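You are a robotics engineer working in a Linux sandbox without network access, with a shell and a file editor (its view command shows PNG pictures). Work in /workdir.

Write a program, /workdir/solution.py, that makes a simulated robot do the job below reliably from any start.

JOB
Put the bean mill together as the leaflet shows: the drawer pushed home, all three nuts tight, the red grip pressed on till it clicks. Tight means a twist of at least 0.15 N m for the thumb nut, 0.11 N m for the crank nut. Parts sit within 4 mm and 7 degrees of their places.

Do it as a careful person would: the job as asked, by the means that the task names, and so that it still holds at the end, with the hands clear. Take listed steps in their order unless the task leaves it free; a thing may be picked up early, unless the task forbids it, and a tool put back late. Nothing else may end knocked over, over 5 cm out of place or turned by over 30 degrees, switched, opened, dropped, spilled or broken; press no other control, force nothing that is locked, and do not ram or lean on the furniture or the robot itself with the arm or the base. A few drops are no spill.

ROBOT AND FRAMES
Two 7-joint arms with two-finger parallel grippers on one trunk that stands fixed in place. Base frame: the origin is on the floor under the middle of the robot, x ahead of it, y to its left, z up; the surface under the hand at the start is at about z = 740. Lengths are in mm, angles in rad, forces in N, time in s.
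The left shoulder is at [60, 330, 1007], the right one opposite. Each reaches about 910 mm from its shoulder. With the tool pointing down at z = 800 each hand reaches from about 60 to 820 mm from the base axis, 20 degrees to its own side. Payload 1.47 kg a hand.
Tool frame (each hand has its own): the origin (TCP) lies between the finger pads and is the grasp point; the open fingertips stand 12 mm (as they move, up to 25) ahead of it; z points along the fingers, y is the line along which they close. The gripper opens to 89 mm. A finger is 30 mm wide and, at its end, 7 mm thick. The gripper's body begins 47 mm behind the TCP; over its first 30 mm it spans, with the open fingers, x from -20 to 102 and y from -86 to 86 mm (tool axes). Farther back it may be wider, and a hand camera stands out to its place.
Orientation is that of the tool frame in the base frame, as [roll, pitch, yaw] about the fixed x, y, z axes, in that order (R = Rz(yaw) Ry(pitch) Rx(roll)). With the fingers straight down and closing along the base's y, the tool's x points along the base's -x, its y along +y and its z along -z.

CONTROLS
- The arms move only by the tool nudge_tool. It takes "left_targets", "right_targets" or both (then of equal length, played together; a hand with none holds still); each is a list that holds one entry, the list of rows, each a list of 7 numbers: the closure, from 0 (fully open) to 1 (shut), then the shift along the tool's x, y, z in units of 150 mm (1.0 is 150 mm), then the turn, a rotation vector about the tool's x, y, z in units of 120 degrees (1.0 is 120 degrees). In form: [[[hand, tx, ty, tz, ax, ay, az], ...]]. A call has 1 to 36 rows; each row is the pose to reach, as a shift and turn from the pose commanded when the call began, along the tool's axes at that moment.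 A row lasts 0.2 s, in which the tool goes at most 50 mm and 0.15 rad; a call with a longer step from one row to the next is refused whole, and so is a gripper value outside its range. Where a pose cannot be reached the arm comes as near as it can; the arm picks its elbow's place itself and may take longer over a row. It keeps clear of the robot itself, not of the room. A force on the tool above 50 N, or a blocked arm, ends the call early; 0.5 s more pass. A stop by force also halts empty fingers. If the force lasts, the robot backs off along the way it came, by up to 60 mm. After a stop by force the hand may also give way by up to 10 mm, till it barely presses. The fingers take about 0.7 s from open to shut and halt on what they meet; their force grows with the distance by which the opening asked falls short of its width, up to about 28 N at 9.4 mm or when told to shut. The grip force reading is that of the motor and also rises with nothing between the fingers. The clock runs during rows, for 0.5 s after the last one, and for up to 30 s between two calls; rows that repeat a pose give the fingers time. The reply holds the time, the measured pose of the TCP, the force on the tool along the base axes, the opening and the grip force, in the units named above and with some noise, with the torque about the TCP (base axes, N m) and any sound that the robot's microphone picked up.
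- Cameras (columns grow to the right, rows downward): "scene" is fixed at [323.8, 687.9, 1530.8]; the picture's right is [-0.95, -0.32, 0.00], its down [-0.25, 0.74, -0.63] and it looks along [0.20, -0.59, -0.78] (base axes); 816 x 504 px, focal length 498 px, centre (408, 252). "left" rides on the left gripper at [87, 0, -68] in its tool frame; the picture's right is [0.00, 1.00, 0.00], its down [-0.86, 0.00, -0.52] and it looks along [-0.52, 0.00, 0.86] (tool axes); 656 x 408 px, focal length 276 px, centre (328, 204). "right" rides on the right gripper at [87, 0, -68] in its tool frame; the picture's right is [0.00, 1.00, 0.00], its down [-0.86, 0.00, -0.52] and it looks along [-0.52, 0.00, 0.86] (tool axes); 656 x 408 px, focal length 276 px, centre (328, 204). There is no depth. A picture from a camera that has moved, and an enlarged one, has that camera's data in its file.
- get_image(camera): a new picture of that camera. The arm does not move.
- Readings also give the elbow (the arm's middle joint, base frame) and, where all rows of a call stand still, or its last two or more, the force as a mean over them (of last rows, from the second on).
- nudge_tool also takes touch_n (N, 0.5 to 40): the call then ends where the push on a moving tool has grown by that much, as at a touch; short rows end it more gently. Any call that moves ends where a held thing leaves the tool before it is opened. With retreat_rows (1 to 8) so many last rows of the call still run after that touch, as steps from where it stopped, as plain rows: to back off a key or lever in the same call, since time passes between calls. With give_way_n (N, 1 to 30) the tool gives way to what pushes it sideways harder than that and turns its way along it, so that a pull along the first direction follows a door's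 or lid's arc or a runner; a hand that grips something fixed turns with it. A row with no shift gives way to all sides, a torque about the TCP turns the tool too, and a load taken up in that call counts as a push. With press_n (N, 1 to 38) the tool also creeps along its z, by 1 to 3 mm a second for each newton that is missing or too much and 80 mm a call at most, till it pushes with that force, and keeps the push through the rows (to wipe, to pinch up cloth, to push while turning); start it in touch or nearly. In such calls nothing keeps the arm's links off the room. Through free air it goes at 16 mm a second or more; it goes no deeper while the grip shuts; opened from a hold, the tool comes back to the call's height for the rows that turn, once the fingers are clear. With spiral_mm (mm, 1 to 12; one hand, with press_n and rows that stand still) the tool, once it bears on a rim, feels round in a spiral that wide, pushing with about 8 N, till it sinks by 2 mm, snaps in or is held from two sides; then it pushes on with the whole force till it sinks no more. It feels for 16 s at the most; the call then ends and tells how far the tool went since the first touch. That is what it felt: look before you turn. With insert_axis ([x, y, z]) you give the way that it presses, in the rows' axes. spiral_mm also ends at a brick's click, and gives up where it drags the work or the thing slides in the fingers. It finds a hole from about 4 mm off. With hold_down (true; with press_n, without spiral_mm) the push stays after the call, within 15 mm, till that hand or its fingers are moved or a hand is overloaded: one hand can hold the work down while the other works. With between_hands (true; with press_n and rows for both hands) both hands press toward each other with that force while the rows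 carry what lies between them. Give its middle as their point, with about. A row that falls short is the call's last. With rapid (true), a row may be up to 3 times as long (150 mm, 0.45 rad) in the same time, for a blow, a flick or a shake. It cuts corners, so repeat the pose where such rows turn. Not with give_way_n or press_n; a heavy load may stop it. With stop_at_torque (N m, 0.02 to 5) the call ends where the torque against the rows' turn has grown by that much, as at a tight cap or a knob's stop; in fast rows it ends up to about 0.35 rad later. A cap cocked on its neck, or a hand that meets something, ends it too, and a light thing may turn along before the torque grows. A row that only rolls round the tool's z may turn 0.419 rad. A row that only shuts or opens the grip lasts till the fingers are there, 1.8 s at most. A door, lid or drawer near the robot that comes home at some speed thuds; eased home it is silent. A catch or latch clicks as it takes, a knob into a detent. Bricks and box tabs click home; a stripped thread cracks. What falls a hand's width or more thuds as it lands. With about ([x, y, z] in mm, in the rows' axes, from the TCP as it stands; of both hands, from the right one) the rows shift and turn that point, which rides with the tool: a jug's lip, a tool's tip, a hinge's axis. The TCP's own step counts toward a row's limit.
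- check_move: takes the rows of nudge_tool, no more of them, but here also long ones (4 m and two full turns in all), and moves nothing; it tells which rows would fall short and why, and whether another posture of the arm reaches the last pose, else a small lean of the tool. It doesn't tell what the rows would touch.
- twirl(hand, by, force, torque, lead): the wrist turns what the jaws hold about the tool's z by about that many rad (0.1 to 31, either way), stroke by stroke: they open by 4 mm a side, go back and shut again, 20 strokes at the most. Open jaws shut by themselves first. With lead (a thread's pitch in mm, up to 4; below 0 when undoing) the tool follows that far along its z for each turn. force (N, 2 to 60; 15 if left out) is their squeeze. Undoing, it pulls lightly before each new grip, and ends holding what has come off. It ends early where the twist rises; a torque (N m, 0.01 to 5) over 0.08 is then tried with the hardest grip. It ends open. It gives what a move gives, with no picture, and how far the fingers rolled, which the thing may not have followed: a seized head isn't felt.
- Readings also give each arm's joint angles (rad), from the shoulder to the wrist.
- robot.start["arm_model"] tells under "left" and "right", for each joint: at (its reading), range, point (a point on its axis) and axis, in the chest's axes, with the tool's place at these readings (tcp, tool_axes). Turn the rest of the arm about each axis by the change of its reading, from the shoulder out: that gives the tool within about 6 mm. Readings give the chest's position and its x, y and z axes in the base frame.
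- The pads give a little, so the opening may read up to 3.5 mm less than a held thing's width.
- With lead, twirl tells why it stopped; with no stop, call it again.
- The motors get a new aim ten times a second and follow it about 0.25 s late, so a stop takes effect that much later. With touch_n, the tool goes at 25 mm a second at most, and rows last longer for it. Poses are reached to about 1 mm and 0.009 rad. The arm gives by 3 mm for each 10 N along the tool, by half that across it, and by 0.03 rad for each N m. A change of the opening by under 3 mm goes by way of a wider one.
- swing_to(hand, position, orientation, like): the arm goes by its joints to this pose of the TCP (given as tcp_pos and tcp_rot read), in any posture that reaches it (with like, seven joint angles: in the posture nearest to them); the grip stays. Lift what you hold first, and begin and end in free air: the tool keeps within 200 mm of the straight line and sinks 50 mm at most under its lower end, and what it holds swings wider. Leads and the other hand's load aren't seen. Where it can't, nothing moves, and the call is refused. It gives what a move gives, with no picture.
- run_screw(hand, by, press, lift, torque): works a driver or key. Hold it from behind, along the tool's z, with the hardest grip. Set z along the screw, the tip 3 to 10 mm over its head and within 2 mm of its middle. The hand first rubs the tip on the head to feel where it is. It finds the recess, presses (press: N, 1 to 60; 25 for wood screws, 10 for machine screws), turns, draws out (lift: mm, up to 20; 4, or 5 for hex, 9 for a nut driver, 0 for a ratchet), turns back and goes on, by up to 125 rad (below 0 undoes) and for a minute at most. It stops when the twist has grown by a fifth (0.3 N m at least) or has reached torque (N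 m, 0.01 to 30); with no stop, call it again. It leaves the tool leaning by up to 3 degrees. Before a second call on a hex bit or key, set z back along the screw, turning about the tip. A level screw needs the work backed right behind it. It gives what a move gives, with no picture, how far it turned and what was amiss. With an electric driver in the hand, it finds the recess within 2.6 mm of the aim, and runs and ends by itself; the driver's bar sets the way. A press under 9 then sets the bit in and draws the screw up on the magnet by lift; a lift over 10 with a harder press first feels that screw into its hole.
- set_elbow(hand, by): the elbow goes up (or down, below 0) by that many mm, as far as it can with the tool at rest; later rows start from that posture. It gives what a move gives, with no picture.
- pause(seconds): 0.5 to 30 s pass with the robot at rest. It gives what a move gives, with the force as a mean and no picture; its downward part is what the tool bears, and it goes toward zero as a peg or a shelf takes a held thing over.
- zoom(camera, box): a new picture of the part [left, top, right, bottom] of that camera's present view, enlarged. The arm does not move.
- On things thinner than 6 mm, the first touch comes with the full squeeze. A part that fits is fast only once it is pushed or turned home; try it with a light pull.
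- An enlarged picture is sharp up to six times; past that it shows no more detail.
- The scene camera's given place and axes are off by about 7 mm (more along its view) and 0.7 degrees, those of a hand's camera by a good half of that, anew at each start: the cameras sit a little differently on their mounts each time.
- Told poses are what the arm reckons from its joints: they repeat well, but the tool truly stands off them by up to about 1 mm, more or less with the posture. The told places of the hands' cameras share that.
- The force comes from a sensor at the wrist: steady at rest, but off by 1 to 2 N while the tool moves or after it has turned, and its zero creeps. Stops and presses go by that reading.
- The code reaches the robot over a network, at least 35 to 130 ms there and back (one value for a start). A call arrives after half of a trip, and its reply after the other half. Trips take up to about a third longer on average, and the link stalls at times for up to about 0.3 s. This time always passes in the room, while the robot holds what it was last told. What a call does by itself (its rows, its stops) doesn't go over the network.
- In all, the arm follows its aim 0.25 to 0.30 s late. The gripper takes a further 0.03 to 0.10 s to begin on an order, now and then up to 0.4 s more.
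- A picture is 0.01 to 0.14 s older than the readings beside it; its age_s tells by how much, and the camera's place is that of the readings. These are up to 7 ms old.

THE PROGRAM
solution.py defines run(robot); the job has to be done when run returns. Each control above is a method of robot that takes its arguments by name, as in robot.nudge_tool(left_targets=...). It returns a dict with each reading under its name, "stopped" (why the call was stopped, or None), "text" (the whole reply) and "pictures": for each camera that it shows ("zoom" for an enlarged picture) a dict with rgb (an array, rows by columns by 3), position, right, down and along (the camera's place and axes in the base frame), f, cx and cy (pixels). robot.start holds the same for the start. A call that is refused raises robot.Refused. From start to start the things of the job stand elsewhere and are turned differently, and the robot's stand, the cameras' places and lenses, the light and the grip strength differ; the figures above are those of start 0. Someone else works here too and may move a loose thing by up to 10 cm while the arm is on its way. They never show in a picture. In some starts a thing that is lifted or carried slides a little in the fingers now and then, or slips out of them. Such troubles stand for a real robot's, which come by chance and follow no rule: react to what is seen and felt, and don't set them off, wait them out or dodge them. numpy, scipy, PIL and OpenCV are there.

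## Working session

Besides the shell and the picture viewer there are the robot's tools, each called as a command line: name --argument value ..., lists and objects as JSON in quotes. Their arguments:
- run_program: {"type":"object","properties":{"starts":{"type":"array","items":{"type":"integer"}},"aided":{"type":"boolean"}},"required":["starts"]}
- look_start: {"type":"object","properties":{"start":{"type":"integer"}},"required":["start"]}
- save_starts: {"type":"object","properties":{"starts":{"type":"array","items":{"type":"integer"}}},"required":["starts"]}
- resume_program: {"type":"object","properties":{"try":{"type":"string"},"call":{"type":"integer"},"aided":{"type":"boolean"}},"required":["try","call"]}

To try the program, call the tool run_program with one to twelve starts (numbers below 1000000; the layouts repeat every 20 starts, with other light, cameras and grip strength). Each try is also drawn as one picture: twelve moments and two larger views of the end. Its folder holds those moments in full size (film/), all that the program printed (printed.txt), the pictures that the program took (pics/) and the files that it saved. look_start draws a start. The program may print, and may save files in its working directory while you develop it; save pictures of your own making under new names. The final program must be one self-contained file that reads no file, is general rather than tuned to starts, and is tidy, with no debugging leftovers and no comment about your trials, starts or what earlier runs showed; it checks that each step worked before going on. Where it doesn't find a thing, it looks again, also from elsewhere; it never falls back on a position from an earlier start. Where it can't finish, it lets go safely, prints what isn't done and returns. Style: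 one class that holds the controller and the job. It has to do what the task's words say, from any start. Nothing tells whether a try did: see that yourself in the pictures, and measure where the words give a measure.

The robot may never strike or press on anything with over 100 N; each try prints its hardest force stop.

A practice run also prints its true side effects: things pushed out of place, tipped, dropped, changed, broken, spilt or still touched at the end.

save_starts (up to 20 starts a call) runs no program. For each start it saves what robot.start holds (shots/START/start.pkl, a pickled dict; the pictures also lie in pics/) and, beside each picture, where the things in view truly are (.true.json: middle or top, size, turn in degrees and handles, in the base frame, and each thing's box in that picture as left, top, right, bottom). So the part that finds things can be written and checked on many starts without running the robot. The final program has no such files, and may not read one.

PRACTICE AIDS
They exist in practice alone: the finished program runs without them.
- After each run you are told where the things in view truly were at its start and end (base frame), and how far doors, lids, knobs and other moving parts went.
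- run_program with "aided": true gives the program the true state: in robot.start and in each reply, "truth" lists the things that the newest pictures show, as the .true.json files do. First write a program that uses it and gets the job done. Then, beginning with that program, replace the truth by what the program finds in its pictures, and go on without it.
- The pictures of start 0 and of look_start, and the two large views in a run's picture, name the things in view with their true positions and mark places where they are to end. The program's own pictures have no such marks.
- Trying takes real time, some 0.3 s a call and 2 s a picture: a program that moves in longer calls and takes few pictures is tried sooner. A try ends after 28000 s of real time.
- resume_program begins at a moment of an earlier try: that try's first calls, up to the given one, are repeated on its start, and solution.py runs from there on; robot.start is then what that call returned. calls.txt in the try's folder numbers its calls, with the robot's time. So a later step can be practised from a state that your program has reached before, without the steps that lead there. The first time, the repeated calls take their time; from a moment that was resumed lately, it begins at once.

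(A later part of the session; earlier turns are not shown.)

```bash
cd /workdir && ls -la . src dev && wc -l src/*.py && cat build.sh && cat /tmp/e2.py | tail -40
```

```text
.:
total 144
drwxr-xr-x 10 agent agent  4096 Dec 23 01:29 .
drwxr-xr-x 22 root  root   4096 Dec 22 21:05 ..
drwxr-xr-x  2 agent agent  4096 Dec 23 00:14 __pycache__
-rwxr-xr-x  1 agent agent   260 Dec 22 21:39 build.sh
drwxr-xr-x  2 agent agent  4096 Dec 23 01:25 dev
drwxr-xr-x  2 agent agent  4096 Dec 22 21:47 pics
-rwxr-xr-x  1 agent agent   323 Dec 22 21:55 resume.sh
drwxr-xr-x 45 agent agent  4096 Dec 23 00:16 runs
drwxr-xr-x 22 agent agent  4096 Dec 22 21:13 shots
-rw-r--r--  1 agent agent 90405 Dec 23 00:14 solution.py
drwxr-xr-x  2 agent agent  4096 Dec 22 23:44 src
drwxr-xr-x  2 agent agent  4096 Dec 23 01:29 src_018
drwxr-xr-x  3 agent agent  4096 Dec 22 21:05 start0

dev:
total 212
drwxr-xr-x  2 agent agent  4096 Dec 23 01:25 .
drwxr-xr-x 10 agent agent  4096 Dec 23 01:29 ..
-rw-r--r--  1 agent agent  2690 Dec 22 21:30 ba.py
-rw-r--r--  1 agent agent  1881 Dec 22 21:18 base.py
-rw-r--r--  1 agent agent  2093 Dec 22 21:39 collect.py
-rw-r--r--  1 agent agent  6239 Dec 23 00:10 devtail.py
-rw-r--r--  1 agent agent  3707 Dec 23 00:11 dry.py
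-rw-r--r--  1 agent agent   266 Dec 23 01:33 ed.py
-rw-r--r--  1 agent agent   680 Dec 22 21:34 l4.py
-rw-r--r--  1 agent agent 52013 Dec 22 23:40 layouts.pkl
-rwxr-xr-x  1 agent agent   313 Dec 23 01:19 lg.sh
-rw-r--r--  1 agent agent  3061 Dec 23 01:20 lib.py
-rw-r--r--  1 agent agent  4341 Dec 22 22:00 m1.py
-rw-r--r--  1 agent agent  1376 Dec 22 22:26 m2.py
-rw-r--r--  1 agent agent  2333 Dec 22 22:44 m3.py
-rw-r--r--  1 agent agent   653 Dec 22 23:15 m4.py
-rw-r--r--  1 agent agent   903 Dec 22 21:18 mont.py
-rw-r--r--  1 agent agent     1 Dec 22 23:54 none.py
-rw-r--r--  1 agent agent  1278 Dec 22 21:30 rect.py
-rw-r--r--  1 agent agent   767 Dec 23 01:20 sf.py
-rw-r--r--  1 agent agent   771 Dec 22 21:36 t1.py
-rw-r--r--  1 agent agent  1536 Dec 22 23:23 t10.py
-rw-r--r--  1 agent agent  2234 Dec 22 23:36 t11.py
-rw-r--r--  1 agent agent  1384 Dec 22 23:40 t12.py
-rw-r--r--  1 agent agent  1000 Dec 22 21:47 t2.py
-rw-r--r--  1 agent agent   293 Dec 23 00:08 t20.py
-rw-r--r--  1 agent agent  1387 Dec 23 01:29 t21.py
-rw-r--r--  1 agent agent   609 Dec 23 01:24 t22.py
-rw-r--r--  1 agent agent  1570 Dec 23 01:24 t23.py
-rw-r--r--  1 agent agent   808 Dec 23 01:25 t24.py
-rw-r--r--  1 agent agent  1916 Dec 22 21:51 t3.py
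-rw-r--r--  1 agent agent  1938 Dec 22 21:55 t4.py
-rw-r--r--  1 agent agent  1068 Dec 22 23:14 t5.py
-rw-r--r--  1 agent agent   946 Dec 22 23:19 t6.py
-rw-r--r--  1 agent agent   117 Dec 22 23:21 t7.py
-rw-r--r--  1 agent agent   249 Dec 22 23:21 t8.py
-rw-r--r--  1 agent agent  1088 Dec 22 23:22 t9.py
-rw-r--r--  1 agent agent  6964 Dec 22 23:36 tune.py

src:
total 116
drwxr-xr-x  2 agent agent  4096 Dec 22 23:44 .
drwxr-xr-x 10 agent agent  4096 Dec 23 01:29 ..
-rw-r--r--  1 agent agent  9633 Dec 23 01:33 a_geom.py
-rw-r--r--  1 agent agent 13315 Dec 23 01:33 b_parts.py
-rw-r--r--  1 agent agent 14570 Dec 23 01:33 c_vision.py
-rw-r--r--  1 agent agent  2701 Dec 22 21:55 d_arm.py
-rw-r--r--  1 agent agent 11439 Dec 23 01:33 e_ctl.py
-rw-r--r--  1 agent agent  9019 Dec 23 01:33 f_find.py
-rw-r--r--  1 agent agent 11153 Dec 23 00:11 g_handle.py
-rw-r--r--  1 agent agent 20197 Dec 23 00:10 h_job.py
-rw-r--r--  1 agent agent    49 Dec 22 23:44 z_run.py
  245 src/a_geom.py
  247 src/b_parts.py
  269 src/c_vision.py
   47 src/d_arm.py
  222 src/e_ctl.py
  170 src/f_find.py
  187 src/g_handle.py
  377 src/h_job.py
    4 src/z_run.py
 1768 total
#!/bin/bash
# build.sh [dev file]: without argument the final program
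cd /workdir
if [ -z "$1" ]; then cat src/[a-z]_*.py > solution.py; else cat src/[a-y]_*.py dev/devtail.py "$@" > solution.py; fi
python3 -m py_compile solution.py && wc -l solution.py; date
''')
sub('src/e_ctl.py','''            raise RuntimeError(f"the {hand} hand did not get where it was sent")
''','''            raise RuntimeError(f"the {hand} hand did not get where it was sent")
        self.lift_elbow(hand)

    def lift_elbow(self, hand):
        """Brings the elbow back up where it has drifted to the side."""
        _, pitch, twist = self.state[f"{hand}_joint angles"][:3]
        if abs(np.sin(pitch) * np.sin(twist)) > 0.5:
            self.call("set_elbow", hand=hand, by=200)
''')
sub('src/e_ctl.py','[body(finger_shape(self.width(hand)), self.tool(hand)), *self.standing()]','[body(hand_shape(self.width(hand)), self.tool(hand)), *self.standing()]')
between('src/e_ctl.py','        camera = views[0].camera\n','        self.correction[hand] = self.corr','''        camera, found = views[0].camera, []
        for roll in (-0.014, -0.007, 0, 0.007, 0.014):
            for nearest in range(-21, 21, 7):
                poses = [moved_in(camera, tool, (0, 0, nearest + depth, 0, 0, roll)) for depth in range(7)]
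                seen = search(fingers, poses, disc(14, 0.5) @ camera[:3, :3].T, views, 0.5)
                seen = fit(fingers, seen, views, (5, 5, 5, 0.01, 0.01, 0.01), 1.0)
                found.append((agreement(fingers, seen, views, 0.1), seen))
        score, seen = best_of(found)
        if score < least:
            return False
''')
sub('src/e_ctl.py','def calibrate(self, hand):','def calibrate(self, hand, least):')
between('src/e_ctl.py','    def make_room_for',None,'''    def flipped(self, hand):
        return abs(self.state[f"{hand}_joint angles"][4]) > 1.6

    def rest(self, hand):
        if length(self.tool(hand)[:3, 3] - self.rest_pose(hand)[:3, 3]) > 20:
            self.travel(hand, self.rest_pose(hand))
        if self.flipped(hand) or abs(self.state[f"{hand}_joint angles"][2]) > 1.0:
            self.swing(hand, self.rest_pose(hand))

    def make_room_for(self, hand):
        """Takes the other hand out of the way, and this one out of a posture with the wrist bent the wrong way."""
        self.rest(HANDS[hand == "left"])
        if self.flipped(hand) and not self.held[hand]:
            self.rest(hand)

''')
```

```bash
cd /workdir && cat src/a_geom.py src/b_parts.py
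```

```text
"""Assembles the bean mill with two arms.

Lengths are in mm and angles in rad. A pose is a 4 x 4 matrix. The parts are found, measured and
checked by fitting the edges of their shapes to pictures from the hand cameras.
"""
import re
from types import SimpleNamespace

import cv2
import numpy as np
from scipy.ndimage import maximum_filter1d
from scipy.spatial import ConvexHull, cKDTree
from scipy.spatial.transform import Rotation

PI = np.pi
HANDS = ("left", "right")


# ---------------------------------------------------------------------------------------- poses

def at(x=0.0, y=0.0, z=0.0, yaw=0.0):
    """Upright pose at a place."""
    c, s = np.cos(yaw), np.sin(yaw)
    return np.array([[c, -s, 0, x], [s, c, 0, y], [0, 0, 1, z], [0, 0, 0, 1]], float)


def turn(x=0.0, y=0.0, z=0.0):
    """Pure turn by a rotation vector."""
    pose = np.eye(4)
    pose[:3, :3] = Rotation.from_rotvec([x, y, z]).as_matrix()
    return pose


def inverse(pose):
    return np.linalg.inv(pose)


def carry(pose, points):
    """Points given in a pose's frame, in the frame above it."""
    return np.asarray(points, float) @ pose[:3, :3].T + pose[:3, 3]


def raised(pose, height):
    return at(z=height) @ pose


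def nudged(pose, shift, spin=(0, 0, 0)):
    """Pose shifted and turned about its own origin, along the axes of the frame above it."""
    moved = turn(*spin) @ pose
    moved[:3, 3] = pose[:3, 3] + shift
    return moved


def moved_in(frame, pose, step):
    """Pose shifted along the axes of some frame and turned about them, by six numbers."""
    return frame @ at(*step[:3]) @ turn(*step[3:]) @ inverse(frame) @ pose


def difference(start, end):
    """Shift and rotation vector that lead from one pose to another."""
    return end[:3, 3] - start[:3, 3], Rotation.from_matrix(end[:3, :3] @ start[:3, :3].T).as_rotvec()


def yaw_of(pose):
    return np.arctan2(pose[1, 0], pose[0, 0])


def lean_of(pose):
    return np.arccos(np.clip(pose[2, 2], -1, 1))


def upright(pose):
    return at(*pose[:3, 3], yaw_of(pose))


def wrapped(angle, period=2 * PI):
    return (angle + period / 2) % period - period / 2


def length(vectors):
    return np.linalg.norm(vectors, axis=-1)


def unit(vectors):
    return vectors / (length(vectors)[..., None] + 1e-12)


UPRIGHT, DOWN = np.eye(4), turn(y=PI)


# --------------------------------------------------------------------------------------- shapes

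def box(x0, x1, y0, y1, z0, z1, pose=np.eye(4)):
    return SimpleNamespace(profile=None, pose=pose, low=np.minimum([x0, y0, z0], [x1, y1, z1]),
                           high=np.maximum([x0, y0, z0], [x1, y1, z1]))


def lathe(outside, inside=(), pose=np.eye(4), outlined=True):
    """Solid of revolution. Both profiles list (radius, height) from the bottom up."""
    inside = list(inside) or [(0, outside[0][1]), (0, outside[-1][1])]
    profile = np.array(list(outside) + inside[::-1] + [outside[0]], float)
    return SimpleNamespace(profile=profile, pose=pose, outside=np.array(outside if outlined else [], float))


def arc(radius, z, x=0.0, start=0.0, end=2 * PI, rise=0.0):
    share = np.linspace(0, 1, 181)
    angle = start + share * (end - start)
    return np.c_[x + radius * np.cos(angle), radius * np.sin(angle), z + rise * share]


def rectangle(x0, x1, y0, y1, z, corner=0.5):
    """The four sides of a level rectangle, without its corners."""
    return ([[(x0 + corner, y, z), (x1 - corner, y, z)] for y in (y0, y1)]
            + [[(x, y0 + corner, z), (x, y1 - corner, z)] for x in (x0, x1)])


def square(side, z):
    return rectangle(-side / 2, side / 2, -side / 2, side / 2, z)


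def uprights(x0, x1, y0, y1, z0, z1):
    return [[(x, y, z0), (x, y, z1)] for x in (x0, x1) for y in (y0, y1)]


def along_curves(curves, step):
    """Evenly spaced points on polylines, with their tangents."""
    points, tangents = [np.empty((0, 3))], [np.empty((0, 3))]
    for curve in curves:
        curve = np.asarray(curve, float)
        run = np.r_[0, np.cumsum(length(np.diff(curve, axis=0)))]
        count = max(1, round(run[-1] / step))
        spots = (np.arange(count) + 0.5) * run[-1] / count
        piece = np.searchsorted(run, spots) - 1
        tangents.append(unit(curve[piece + 1] - curve[piece]))
        points.append(curve[piece] + tangents[-1] * (spots - run[piece])[:, None])
    return np.vstack(points), np.vstack(tangents)


def surface(solid, step):
    """Points spread over the surface of a solid."""
    if solid.profile is None:
        ticks = [np.linspace(a, b, int((b - a) / step) + 2) for a, b in zip(solid.low, solid.high)]
        grid = np.stack(np.meshgrid(*ticks), -1).reshape(-1, 3)
        return carry(solid.pose, grid[((grid == solid.low) | (grid == solid.high)).any(1)])
    rings = []
    for a, b in zip(solid.profile, solid.profile[1:]):
        for radius, z in np.linspace(a, b, int(length(b - a) / step) + 1, endpoint=False):
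            angle = np.linspace(0, 2 * PI, int(2 * PI * radius / step) + 3, endpoint=False)
            rings.append(np.c_[radius * np.cos(angle), radius * np.sin(angle), np.full(len(angle), z)])
    return carry(solid.pose, np.vstack(rings))


def shape(solids, edges, step, marks=(), colour=None, symmetry=0.0):
    """A thing's solids and sharp edges. Marks are edges that count threefold.

    The symmetry is the least turn about z that leaves the thing as it is, 0 for a round one.
    The blur is how coarsely it is looked for.
    """
    plain, marked = along_curves(edges, step), along_curves(marks, step / 3)
    cloud = np.vstack([surface(solid, max(step, 4.0)) for solid in solids])
    middle = (cloud.min(0) + cloud.max(0)) / 2
    radius = length(cloud - middle).max()
    return SimpleNamespace(solids=solids, step=step, colour=colour, symmetry=symmetry, cloud=cloud,
                           points=np.vstack([plain[0], marked[0]]), tangents=np.vstack([plain[1], marked[1]]),
                           middle=middle, radius=radius, height=cloud[:, 2].max(), blur=0.8 + radius / 45)


def resting(form, attitude):
    """The pose in which a shape, so turned, rests on level 0 with its middle over the origin."""
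    x, y, _ = carry(attitude, form.middle)
    return at(-x, -y, -carry(attitude, form.cloud)[:, 2].min()) @ attitude


def outline(solid, eye):
    """The lines on a solid of revolution that form its outline as seen from a point."""
    x, y, z = carry(inverse(solid.pose), eye)
    lines = []
    for (r0, z0), (r1, z1) in zip(solid.outside, solid.outside[1:]):
        if z1 - z0 > 2:
            cosine = (r0 + (z - z0) * (r1 - r0) / (z1 - z0)) / (np.hypot(x, y) + 1e-9)
            for side in (-1, 1) if abs(cosine) < 0.95 else ():
                angle = np.arctan2(y, x) + side * np.arccos(cosine)
                lines.append(carry(solid.pose @ at(yaw=angle), [(r0, 0, z0), (r1, 0, z1)]))
    return lines


def hides(solid, points, eye, slack=0.7):
    """Which points a solid hides from the eye."""
    local = inverse(solid.pose)
    points, eye = carry(local, points), carry(local, eye)
    far, rays = length(eye - points), unit(eye - points) + 1e-9
    if solid.profile is None:
        a, b = (solid.low + 0.05 - points) / rays, (solid.high - 0.05 - points) / rays
        return np.maximum(np.minimum(a, b).max(1), slack) < np.minimum(np.maximum(a, b).min(1), far)
    hidden = np.zeros(len(points), bool)
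    for (r0, z0), (r1, z1) in zip(solid.profile, solid.profile[1:]):
        if z0 == z1:
            run = (z0 - points[:, 2]) / rays[:, 2]
            radius = length(points[:, :2] + run[:, None] * rays[:, :2])
            hidden |= (run > slack) & (run < far) & ((radius - r0) * (radius - r1) < 0)
        elif r0 or r1:
            slope = (r1 - r0) / (z1 - z0)
            radius, growth = r0 + slope * (points[:, 2] - z0), slope * rays[:, 2]
            a = (rays[:, :2] ** 2).sum(1) - growth ** 2
            b = (points[:, :2] * rays[:, :2]).sum(1) - radius * growth
            root = b * b - a * ((points[:, :2] ** 2).sum(1) - radius ** 2)
            for sign in (-1, 1):
                run = (sign * np.sqrt(np.abs(root)) - b) / a
                z = points[:, 2] + run * rays[:, 2]
                hidden |= (root > 0) & (run > slack) & (run < far) & ((z - z0) * (z - z1) < 0)
    return hidden


def body(form, pose):
    return SimpleNamespace(shape=form, pose=pose)


def points_of(thing):
    return carry(thing.pose, thing.shape.cloud)


def in_sight(points, eye, bodies):
    """Which points none of the bodies hides from the eye."""
    seen = np.ones(len(points), bool)
    rays = unit(points - eye)
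    for other in bodies:
        near = seen & (length(np.cross(carry(other.pose, other.shape.middle) - eye, rays)) < other.shape.radius + 1)
        if near.any():
            local = inverse(other.pose)
            spots, origin = carry(local, points[near]), carry(local, eye)
            seen[near] = ~np.any([hides(solid, spots, origin) for solid in other.shape.solids], axis=0)
    return seen


def visible_edges(form, pose, eye, others=()):
    """Edge points and tangents of a shape, in its own frame, that can be seen from the eye."""
    local_eye = carry(inverse(pose), eye)
    rims = [line for solid in form.solids if solid.profile is not None for line in outline(solid, local_eye)]
    rim_points, rim_tangents = along_curves(rims, form.step)
    points, tangents = np.vstack([form.points, rim_points]), np.vstack([form.tangents, rim_tangents])
    seen = length(np.cross(tangents, unit(local_eye - points))) > 0.3
    seen &= in_sight(carry(pose, points), eye, [body(form, pose), *others])
    return points[seen], tangents[seen]


# ------------------------------------------------------------------------------------ the parts

POST = 68.0
CRANK_ARM = 78.0
KNOB = at(0, -43, 16.5) @ turn(x=PI / 2)
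BOARD = at(0, -96, 2) @ turn(x=0.96)

# Brightness, redness and yellowness against the table, as logarithms.
TINTS = {"green": (-0.5, -0.23, 0.05), "cream": (-0.1, 0.05, 0.12), "brass": (-0.1, 0.15, 0.45), "dark": (-0.5, 0, 0),
         "steel": (0, 0.02, 0.04), "red": (-0.55, 0.6, 0.35), "wood": (-0.35, 0.26, 0.44)}


def nut_shape(radius, height, colour):
    solid = lathe([(9, 0), (9, 4.7), (radius, 4.7), (radius, height - 1), (radius - 0.5, height)],
                  [(3.3, 0), (3.3, height - 0.6), (5.8, height)])
    edges = [arc(radius - 0.5, height), arc(radius, 4.7), arc(9, 0), arc(3.5, 0), arc(5.8, height)]
    return shape([solid], edges, 1.5, [arc(3.3, height - 0.6)], colour)


SHAPES = {
    "leaflet": shape(
        [box(-210, 210, 0, 321, -3, 0, BOARD), box(-207, 207, -35, 96, 0, 80), box(-207, 207, 25, 96, 0, 165)],
        [carry(BOARD, side) for side in rectangle(-210, 210, 0, 321, 0)], 12.0, (), None, 2 * PI),
    "stand": shape(
        [box(-84.7, 84.7, -74.7, 54.7, 0, 13.7), box(-80, -29, -45, 45, 14, 50), box(29, 80, -45, 45, 14, 50),
         box(-82, 82, -47, 47, 50, 61.3), lathe([(33, 62), (33, 70)], [(28.8, 62), (28.8, 70)], outlined=False)]
        + [lathe([(2.9, 62), (2.9, 165), (2.2, 166)], pose=at(x)) for x in (-POST, POST)],
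        rectangle(-82, 82, -47, 47, 61.3) + rectangle(-82, 82, -47, 47, 50) + [arc(19.7, 61.5), arc(12, 61.7)]
        + rectangle(-84.7, 84.7, -74.7, 54.7, 13.7) + rectangle(-84.7, 84.7, -74.7, 54.7, 0)
        + [arc(r, 70, 0, a - 1.25, a + 1.25) for r in (28.8, 33) for a in (0, PI)],
        4.0, [arc(7.3, 61.7), arc(2.2, 166, -POST), arc(2.2, 166, POST)], "green", 2 * PI),
    "block": shape(
        [box(-26, 74, -30, 30, 0, 23.7)],
        rectangle(-26, 74, -30, 30, 23.7) + rectangle(-26, 74, -30, 30, 0) + uprights(-26, 74, -30, 30, 0, 23.7),
        4.0, [arc(7.3, 23.7, 50)], "wood", 2 * PI),
    "drawer": shape(
        [box(-28, 28, -43, 43, 0, 2), box(-28, -25, -43, 43, 0, 31), box(25, 28, -43, 43, 0, 31),
         box(-28, 28, -43, -40, 0, 31), box(-28, 28, 40, 43, 0, 31),
         lathe([(4, 0), (4, 9), (8.6, 9), (8.6, 18.6)], pose=KNOB)],
        rectangle(-28, 28, -43, 43, 31, 4) + rectangle(-25, 25, -40, 40, 31, 3) + rectangle(-28, 28, -43, 43, 2, 4),
        3.0, [carry(KNOB, arc(8.6, z)) for z in (9, 18.6)], "cream", 2 * PI),
    "bush": shape(
        [lathe([(6, 0), (7, 1.2), (7, 12), (11, 12), (11, 21)], [(4.4, 0), (4.4, 20), (5.2, 21)])],
        [arc(11, 21), arc(11, 12), arc(7, 1.2), arc(4.5, 0)], 1.5, [arc(4.4, 20)], "brass"),
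    "ring burr": shape(
        [lathe([(27.9, 0), (27.9, 25), (27, 26)], [(19, 0), (22.4, 26)]),
         box(-6, 6, 27, 33, 0, 7.5), box(-6, 6, -33, -27, 0, 7.5)],
        [arc(27.9, 25), arc(22.4, 26), arc(27.9, 0), arc(19.5, 0)], 2.5,
        [[(-6, 28 * s, 7.5), (-6, 33 * s, 7.5), (6, 33 * s, 7.5), (6, 28 * s, 7.5)] for s in (-1, 1)], "dark", PI),
    "spindle": shape(
        [lathe([(4, 0), (4, 20)]), box(-5, 5, -5, 5, 20, 80.6), lathe([(4.9, 80.6), (4.9, 121.2)]),
         box(-3.5, 3.5, -3.5, 3.5, 121.2, 131.2), lathe([(2.9, 131.2), (2.9, 146), (2.2, 147)])],
        uprights(-5, 5, -5, 5, 20, 80.6) + uprights(-3.5, 3.5, -3.5, 3.5, 121.2, 131.2), 1.5,
        square(10, 80.6) + square(10, 20) + square(7, 131.2) + [arc(2.2, 147)], None, PI / 2),
    "cone burr": shape(
        [lathe([(16.7, 0), (11, 18), (11, 28)], [(5.25, 0), (5.25, 28)])],
        [arc(16.7, 0), arc(11, 28), *square(10.8, 0)], 1.8, square(10.5, 28), "dark", PI / 2),
    "auger": shape(
        [lathe([(10.4, 0), (10.4, 32)], [(5.25, 0), (5.25, 32)]), lathe([(18.5, 1), (18.5, 8)], outlined=False)],
        [arc(10.4, 31.7), arc(19, 20.5, 0, PI, -PI, -11.5)], 1.8, square(10.5, 32), "steel", 2 * PI),
    "hopper": shape(
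        [lathe([(32, 0), (32, 12), (47, 46), (47, 58)],
               [(28.5, 0), (28.5, 6), (22.6, 6), (22.6, 8.5), (43.8, 47), (43.8, 58)])],
        [arc(47, 58), arc(43.8, 58), arc(32, 0), arc(22.6, 6.4)], 3.5, (), "cream"),
    "bridge": shape(
        [box(-80, 80, -11, 11, 0, 9.8), lathe([(10.8, 9.8), (10.8, 30)], [(5.3, 9.8), (5.3, 29), (6.3, 30)])],
        rectangle(-80, 80, -11, 11, 9.8) + rectangle(-80, 80, -11, 11, 0), 3.5,
        [arc(10.8, 30), arc(5.3, 29), arc(3.6, 9.8, -POST), arc(3.6, 9.8, POST)], "green", PI),
    "thumb nut": nut_shape(12.8, 15, "brass"),
    "crank": shape(
        [lathe([(11, 0), (11, 12)], [(3.7, 0), (3.7, 12)]), box(9, 84, -7, 7, 0, 5),
         lathe([(3.9, 5), (3.9, 23), (3.2, 24)], pose=at(CRANK_ARM))],
        [arc(11, 12), arc(11, 0), arc(7.9, 5, CRANK_ARM, -PI / 2, PI / 2), arc(3.2, 24, CRANK_ARM)]
        + [[(10, 7.1 * s, z), (CRANK_ARM, 7.9 * s, z)] for s in (-1, 1) for z in (0, 5)],
        2.0, square(7.4, 12), "steel", 2 * PI),
    "crank nut": nut_shape(11.3, 17, "steel"),
    "grip": shape(
        [lathe([(9.2, 0), (11.7, 14), (12.7, 24), (11.8, 30), (9.2, 34)])],
        [arc(9.2, 34), arc(9.2, 0), arc(4.2, 0)], 1.5, (), "red"),
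}

# How a part lies when it has fallen on its side.
SIDES = {"drawer": turn(y=PI / 2), "bush": turn(y=1.4), "ring burr": turn(y=PI / 2), "spindle": turn(y=PI / 2),
         "cone burr": turn(y=1.77), "auger": turn(y=1.7), "hopper": turn(y=1.26), "bridge": turn(x=PI / 2),
         "thumb nut": turn(y=PI / 2), "crank": turn(x=PI / 2), "crank nut": turn(y=PI / 2), "grip": turn(y=1.47)}

# Level faces above the table on which a part may land.
LEDGES = {"stand": [box(-82, 82, -47, 47, 62, 62), box(-85, 85, -75, -52, 14, 14)],
          "block": [box(-26, 74, -30, 30, 24, 24)]}


# ---------------------------------------------------------------------------------- the gripper

FULLY_OPEN = 88.9


def fingertip(opening):
    """How far the fingertips stand ahead of the TCP: the fingers swing on 55 mm links."""
    return np.sqrt(55 ** 2 - (opening / 2 - 8.985) ** 2) - 29.84


def finger_shape(opening):
    """Both fingers, with the edges that the hand's own camera sees against the background."""
    tip, face = fingertip(opening), opening / 2
    solids, edges = [], []
    for s in (-1, 1):
        solids += [box(-14, 16, s * face, s * (face + 2), tip - 38, tip - 1.6),
                   box(-16, 16, s * (face + 2), s * (face + 6), tip - 39, tip),
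                   box(-8, 8, s * (face + 6), s * (face + 13), tip - 45, tip - 8)]
        edges += [[(-14, s * face, tip - 34), (-14, s * face, tip - 6)],
                  [(-10, s * face, tip - 1.6), (12, s * face, tip - 1.6)],
                  [(9, s * (face + 13), tip - 30), (9, s * (face + 13), tip - 14)],
                  [(17, s * (face + 6), tip - 12), (17, s * (face + 6), tip - 4)]]
    return shape(solids, edges, 0.7)


def hand_boxes(opening):
    """Boxes (x0, x1, y0, y1, z0, z1) round one half of a hand and its wrist; the first two are the finger."""
    tip, face = fingertip(opening), opening / 2
    return np.array([
        (-16, 16, face, face + 6, tip - 39, tip), (-8, 8, face + 6, face + 13, tip - 45, tip - 8),
        (-16, 16, face + 2, face + 17, -47, tip - 38), (-11, 11, face + 10, face + 32, -60, tip - 46),
        (-7, 7, face + 28, 53 + 0.42 * opening, -90, tip - 56), (-24, 29, -1, 53, -80, -47),
        (-38, 38, -1, 53, -290, -80), (72, 110, -1, 14, -102, -64), (30, 80, -1, 6, -130, -85),
        (-58, -30, -1, 20, -122, -79), (-90, 90, -1, 90, -300, -200)], np.float32)


def hand_shape(opening):
    """What of a hand stands in the view of its own camera."""
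    return shape([box(*row * (1, 1, side, side, 1, 1)) for row in hand_boxes(opening)[:6] for side in (-1, 1)], (), 50)


def hand_gap(pose, opening, cloud, finger_weight=3):
    """Least distance between a hand and a cloud of points, up to 40 mm; at the fingers it counts by a weight."""
    boxes = hand_boxes(opening)
    local = ((cloud - pose[:3, 3]) @ pose[:3, :3]).astype(np.float32)
    local[:, 1] = np.abs(local[:, 1])
    local = local[((local > (-130, -1, -340)) & (local < (150, 130, 65))).all(1), None]
    outside = np.maximum(np.maximum(boxes[:, 0::2] - local, local - boxes[:, 1::2]), 0)
    outside[:, :2] *= finger_weight
    return float(np.sqrt(np.einsum("ijk,ijk->ij", outside, outside).min(initial=1600)))


def hand_bottom(pose, opening):
    """The height of a hand's lowest point."""
    slopes = np.array([pose[2, 0], -abs(pose[2, 1]), pose[2, 2]])
    return pose[2, 3] + (hand_boxes(opening).reshape(-1, 3, 2) * slopes[:, None]).min(2).sum(1).min()


# The room that a twirling hand takes up, from its fingertips.
SWEEP = surface(lathe([(36, 0), (42, 40), (72, 54), (72, 86), (112, 88), (112, 150), (70, 160), (70, 330)]), 8)


def hold(width, spot, yaws=np.arange(24) * PI / 12, sides=(0,)):
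    """How a thing is gripped: its width there, the fingertips' spot, the hand's yaws and its offsets to the side."""
    return SimpleNamespace(width=width, spot=spot, yaws=yaws, sides=sides, opening=width + 14)


HOLDS = {
    "stand": hold(66, (0, 0, 63.5), np.array([-5, -1, 1, 5]) * PI / 6),
    "block": hold(60, (52, 0, 8), (0, PI)),
    "drawer": hold(56, (0, -24, 12), (-PI / 2, PI / 2)),
    "bush": hold(22, (0, 0, 13)),
    "ring burr": hold(55.5, (0, 0, 11)),
    "spindle": hold(9.6, (0, 0, 88), np.arange(8) * PI / 4),
    "cone burr": hold(22, (0, 0, 19)),
    "auger": hold(20.6, (0, 0, 23.5)),
    "hopper": hold(6, (0, 0, 47), sides=(-44.5, 44.5)),
    "bridge": hold(21.6, (0, 0, 16)),
    "thumb nut": hold(25, (0, 0, 4)),
    "crank": hold(14, (30, 0, 1.5), (0, PI)),
    "crank nut": hold(22, (0, 0, 5)),
    "grip": hold(24.8, (0, 0, 12)),
}

# Holds that are good enough to move a part out of a tight corner.
SPARE_HOLDS = {
    "drawer": [hold(56, (0, 15, 12), (-PI / 2, PI / 2)), hold(3.5, (0, 0, 18), (-PI / 2, PI / 2), (-26.5, 26.5))],
    "crank": [hold(7.8, (CRANK_ARM, 0, 9))],
}

# Where a part that has tumbled is gripped: its width, and the levels nearest to its foot and to its top.
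WAISTS = {"bush": (22, 12, 19), "ring burr": (60, 10, 18), "spindle": (10, 68, 68), "cone burr": (28, 6, 14),
          "auger": (37, 8, 15), "hopper": (68, 6, 8), "bridge": (21.6, 24, 24), "thumb nut": (25, 6, 13),
          "crank nut": (22, 7, 15), "grip": (24.8, 16, 26)}


def grasps(way, tilt):
    """Tool poses in a part's frame that grip it, tilted about the line along which the fingers close."""
    x, y, z = way.spot
    inset = np.clip(20 * tilt, -7, 7)
    z = max(z, 1.5 + (16 - abs(inset)) * abs(np.sin(tilt)))
    return np.array([at(x, y, z, yaw) @ at(y=side) @ DOWN @ turn(y=tilt) @ at(inset, 0, -fingertip(way.width))
                     for yaw in way.yaws for side in way.sides])


def turning_grasps(name, inset, depth):
    """Slanting tool poses in a part's frame, by which it can be given a quarter turn from the table to the table."""
    width, low, high = WAISTS[name]
    return np.array([at(0, 0, level, yaw) @ DOWN @ turn(y=side * tilt) @ at(edge, 0, depth - fingertip(width))
                     for slant in (0.57, 0.71, 0.86, 1.0, 1.3) for tilt, level in ((slant, high), (PI - slant, low))
                     for side in (-1, 1) for edge in {-inset, inset} for yaw in np.arange(24) * PI / 12])


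def seat(pose, entry, caught, drop=0.0, on_spindle=np.inf, lever=None):
    """Where a part sits on the stand, and how it gets there.

    Heights count from the seat. At the entry the part first meets the mill, once caught it slides home by itself,
    and at the drop the fingers must let it. Above on_spindle it is threaded over the spindle, which may lean.
    A part with a lever is keyed: a turn moves the key as if it were that far out.
    """
    return SimpleNamespace(pose=pose, entry=entry, caught=caught, drop=drop, on_spindle=on_spindle, lever=lever,
                           square=bool(lever) and on_spindle < 0)


SEATS = {
    "drawer": seat(at(0, -6.5, 15), 0, 0),
    "bush": seat(at(z=50), 12, 6),
    "ring burr": seat(at(z=62), 8, 4, lever=30),
    "spindle": seat(at(z=51), 20, 7),
    "cone burr": seat(at(z=71), 127, 50, 39, -9, 14),
    "auger": seat(at(z=99), 99, 20, 7, -9, 14),
    "hopper": seat(at(z=82), 116, 3.5, 0, 9),
    "bridge": seat(at(z=140), 58, 14, 0, 28, 68),
    "thumb nut": seat(at(POST, 0, 156), 10, 4),
    "crank": seat(at(z=172.2), 26, 4.5, 0, -9, 14),
    "crank nut": seat(at(z=190), 8, 3.5, 0, -9),
    "grip": seat(at(CRANK_ARM, 0, 177), 19, 9),
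}
THREAD = 6.2
LEEWAY = 43.0
BETWEEN_HANDS = (430, 0)
THUMB_NUT_TORQUE = 0.25
CRANK_NUT_TORQUE = 0.18

# Offsets (ahead, aside, twist) at which a part that catches is tried again.
FEELERS = ((0, 0, 0), (0, 0, 0), (1.2, 0, 0), (-1.2, 0, 0), (0, 0, 1), (0, 0, -1), (0, 1.2, 0), (0, -1.2, 0),
           (2.4, 0, 0), (-2.4, 0, 0), (0, 0, 2), (0, 0, -2), (3.6, 0, 0), (-3.6, 0, 0))

INVENTORY = ("leaflet", "stand", "hopper", "block", "spindle", "bridge", "drawer", "ring burr", "cone burr", "auger",
             "grip", "bush", "thumb nut", "thumb nut", "crank", "crank nut")

# The table is surveyed in lanes (hand, y) and rows (the camera's x, the hand's tilt, the stretch of x in view).
LANES = (("left", 290), ("left", 50), ("right", -190))
ROWS = ((420, 0.1, (190, 450)), (520, 0.45, (400, 660)), (640, 0.6, (620, 910)))
```

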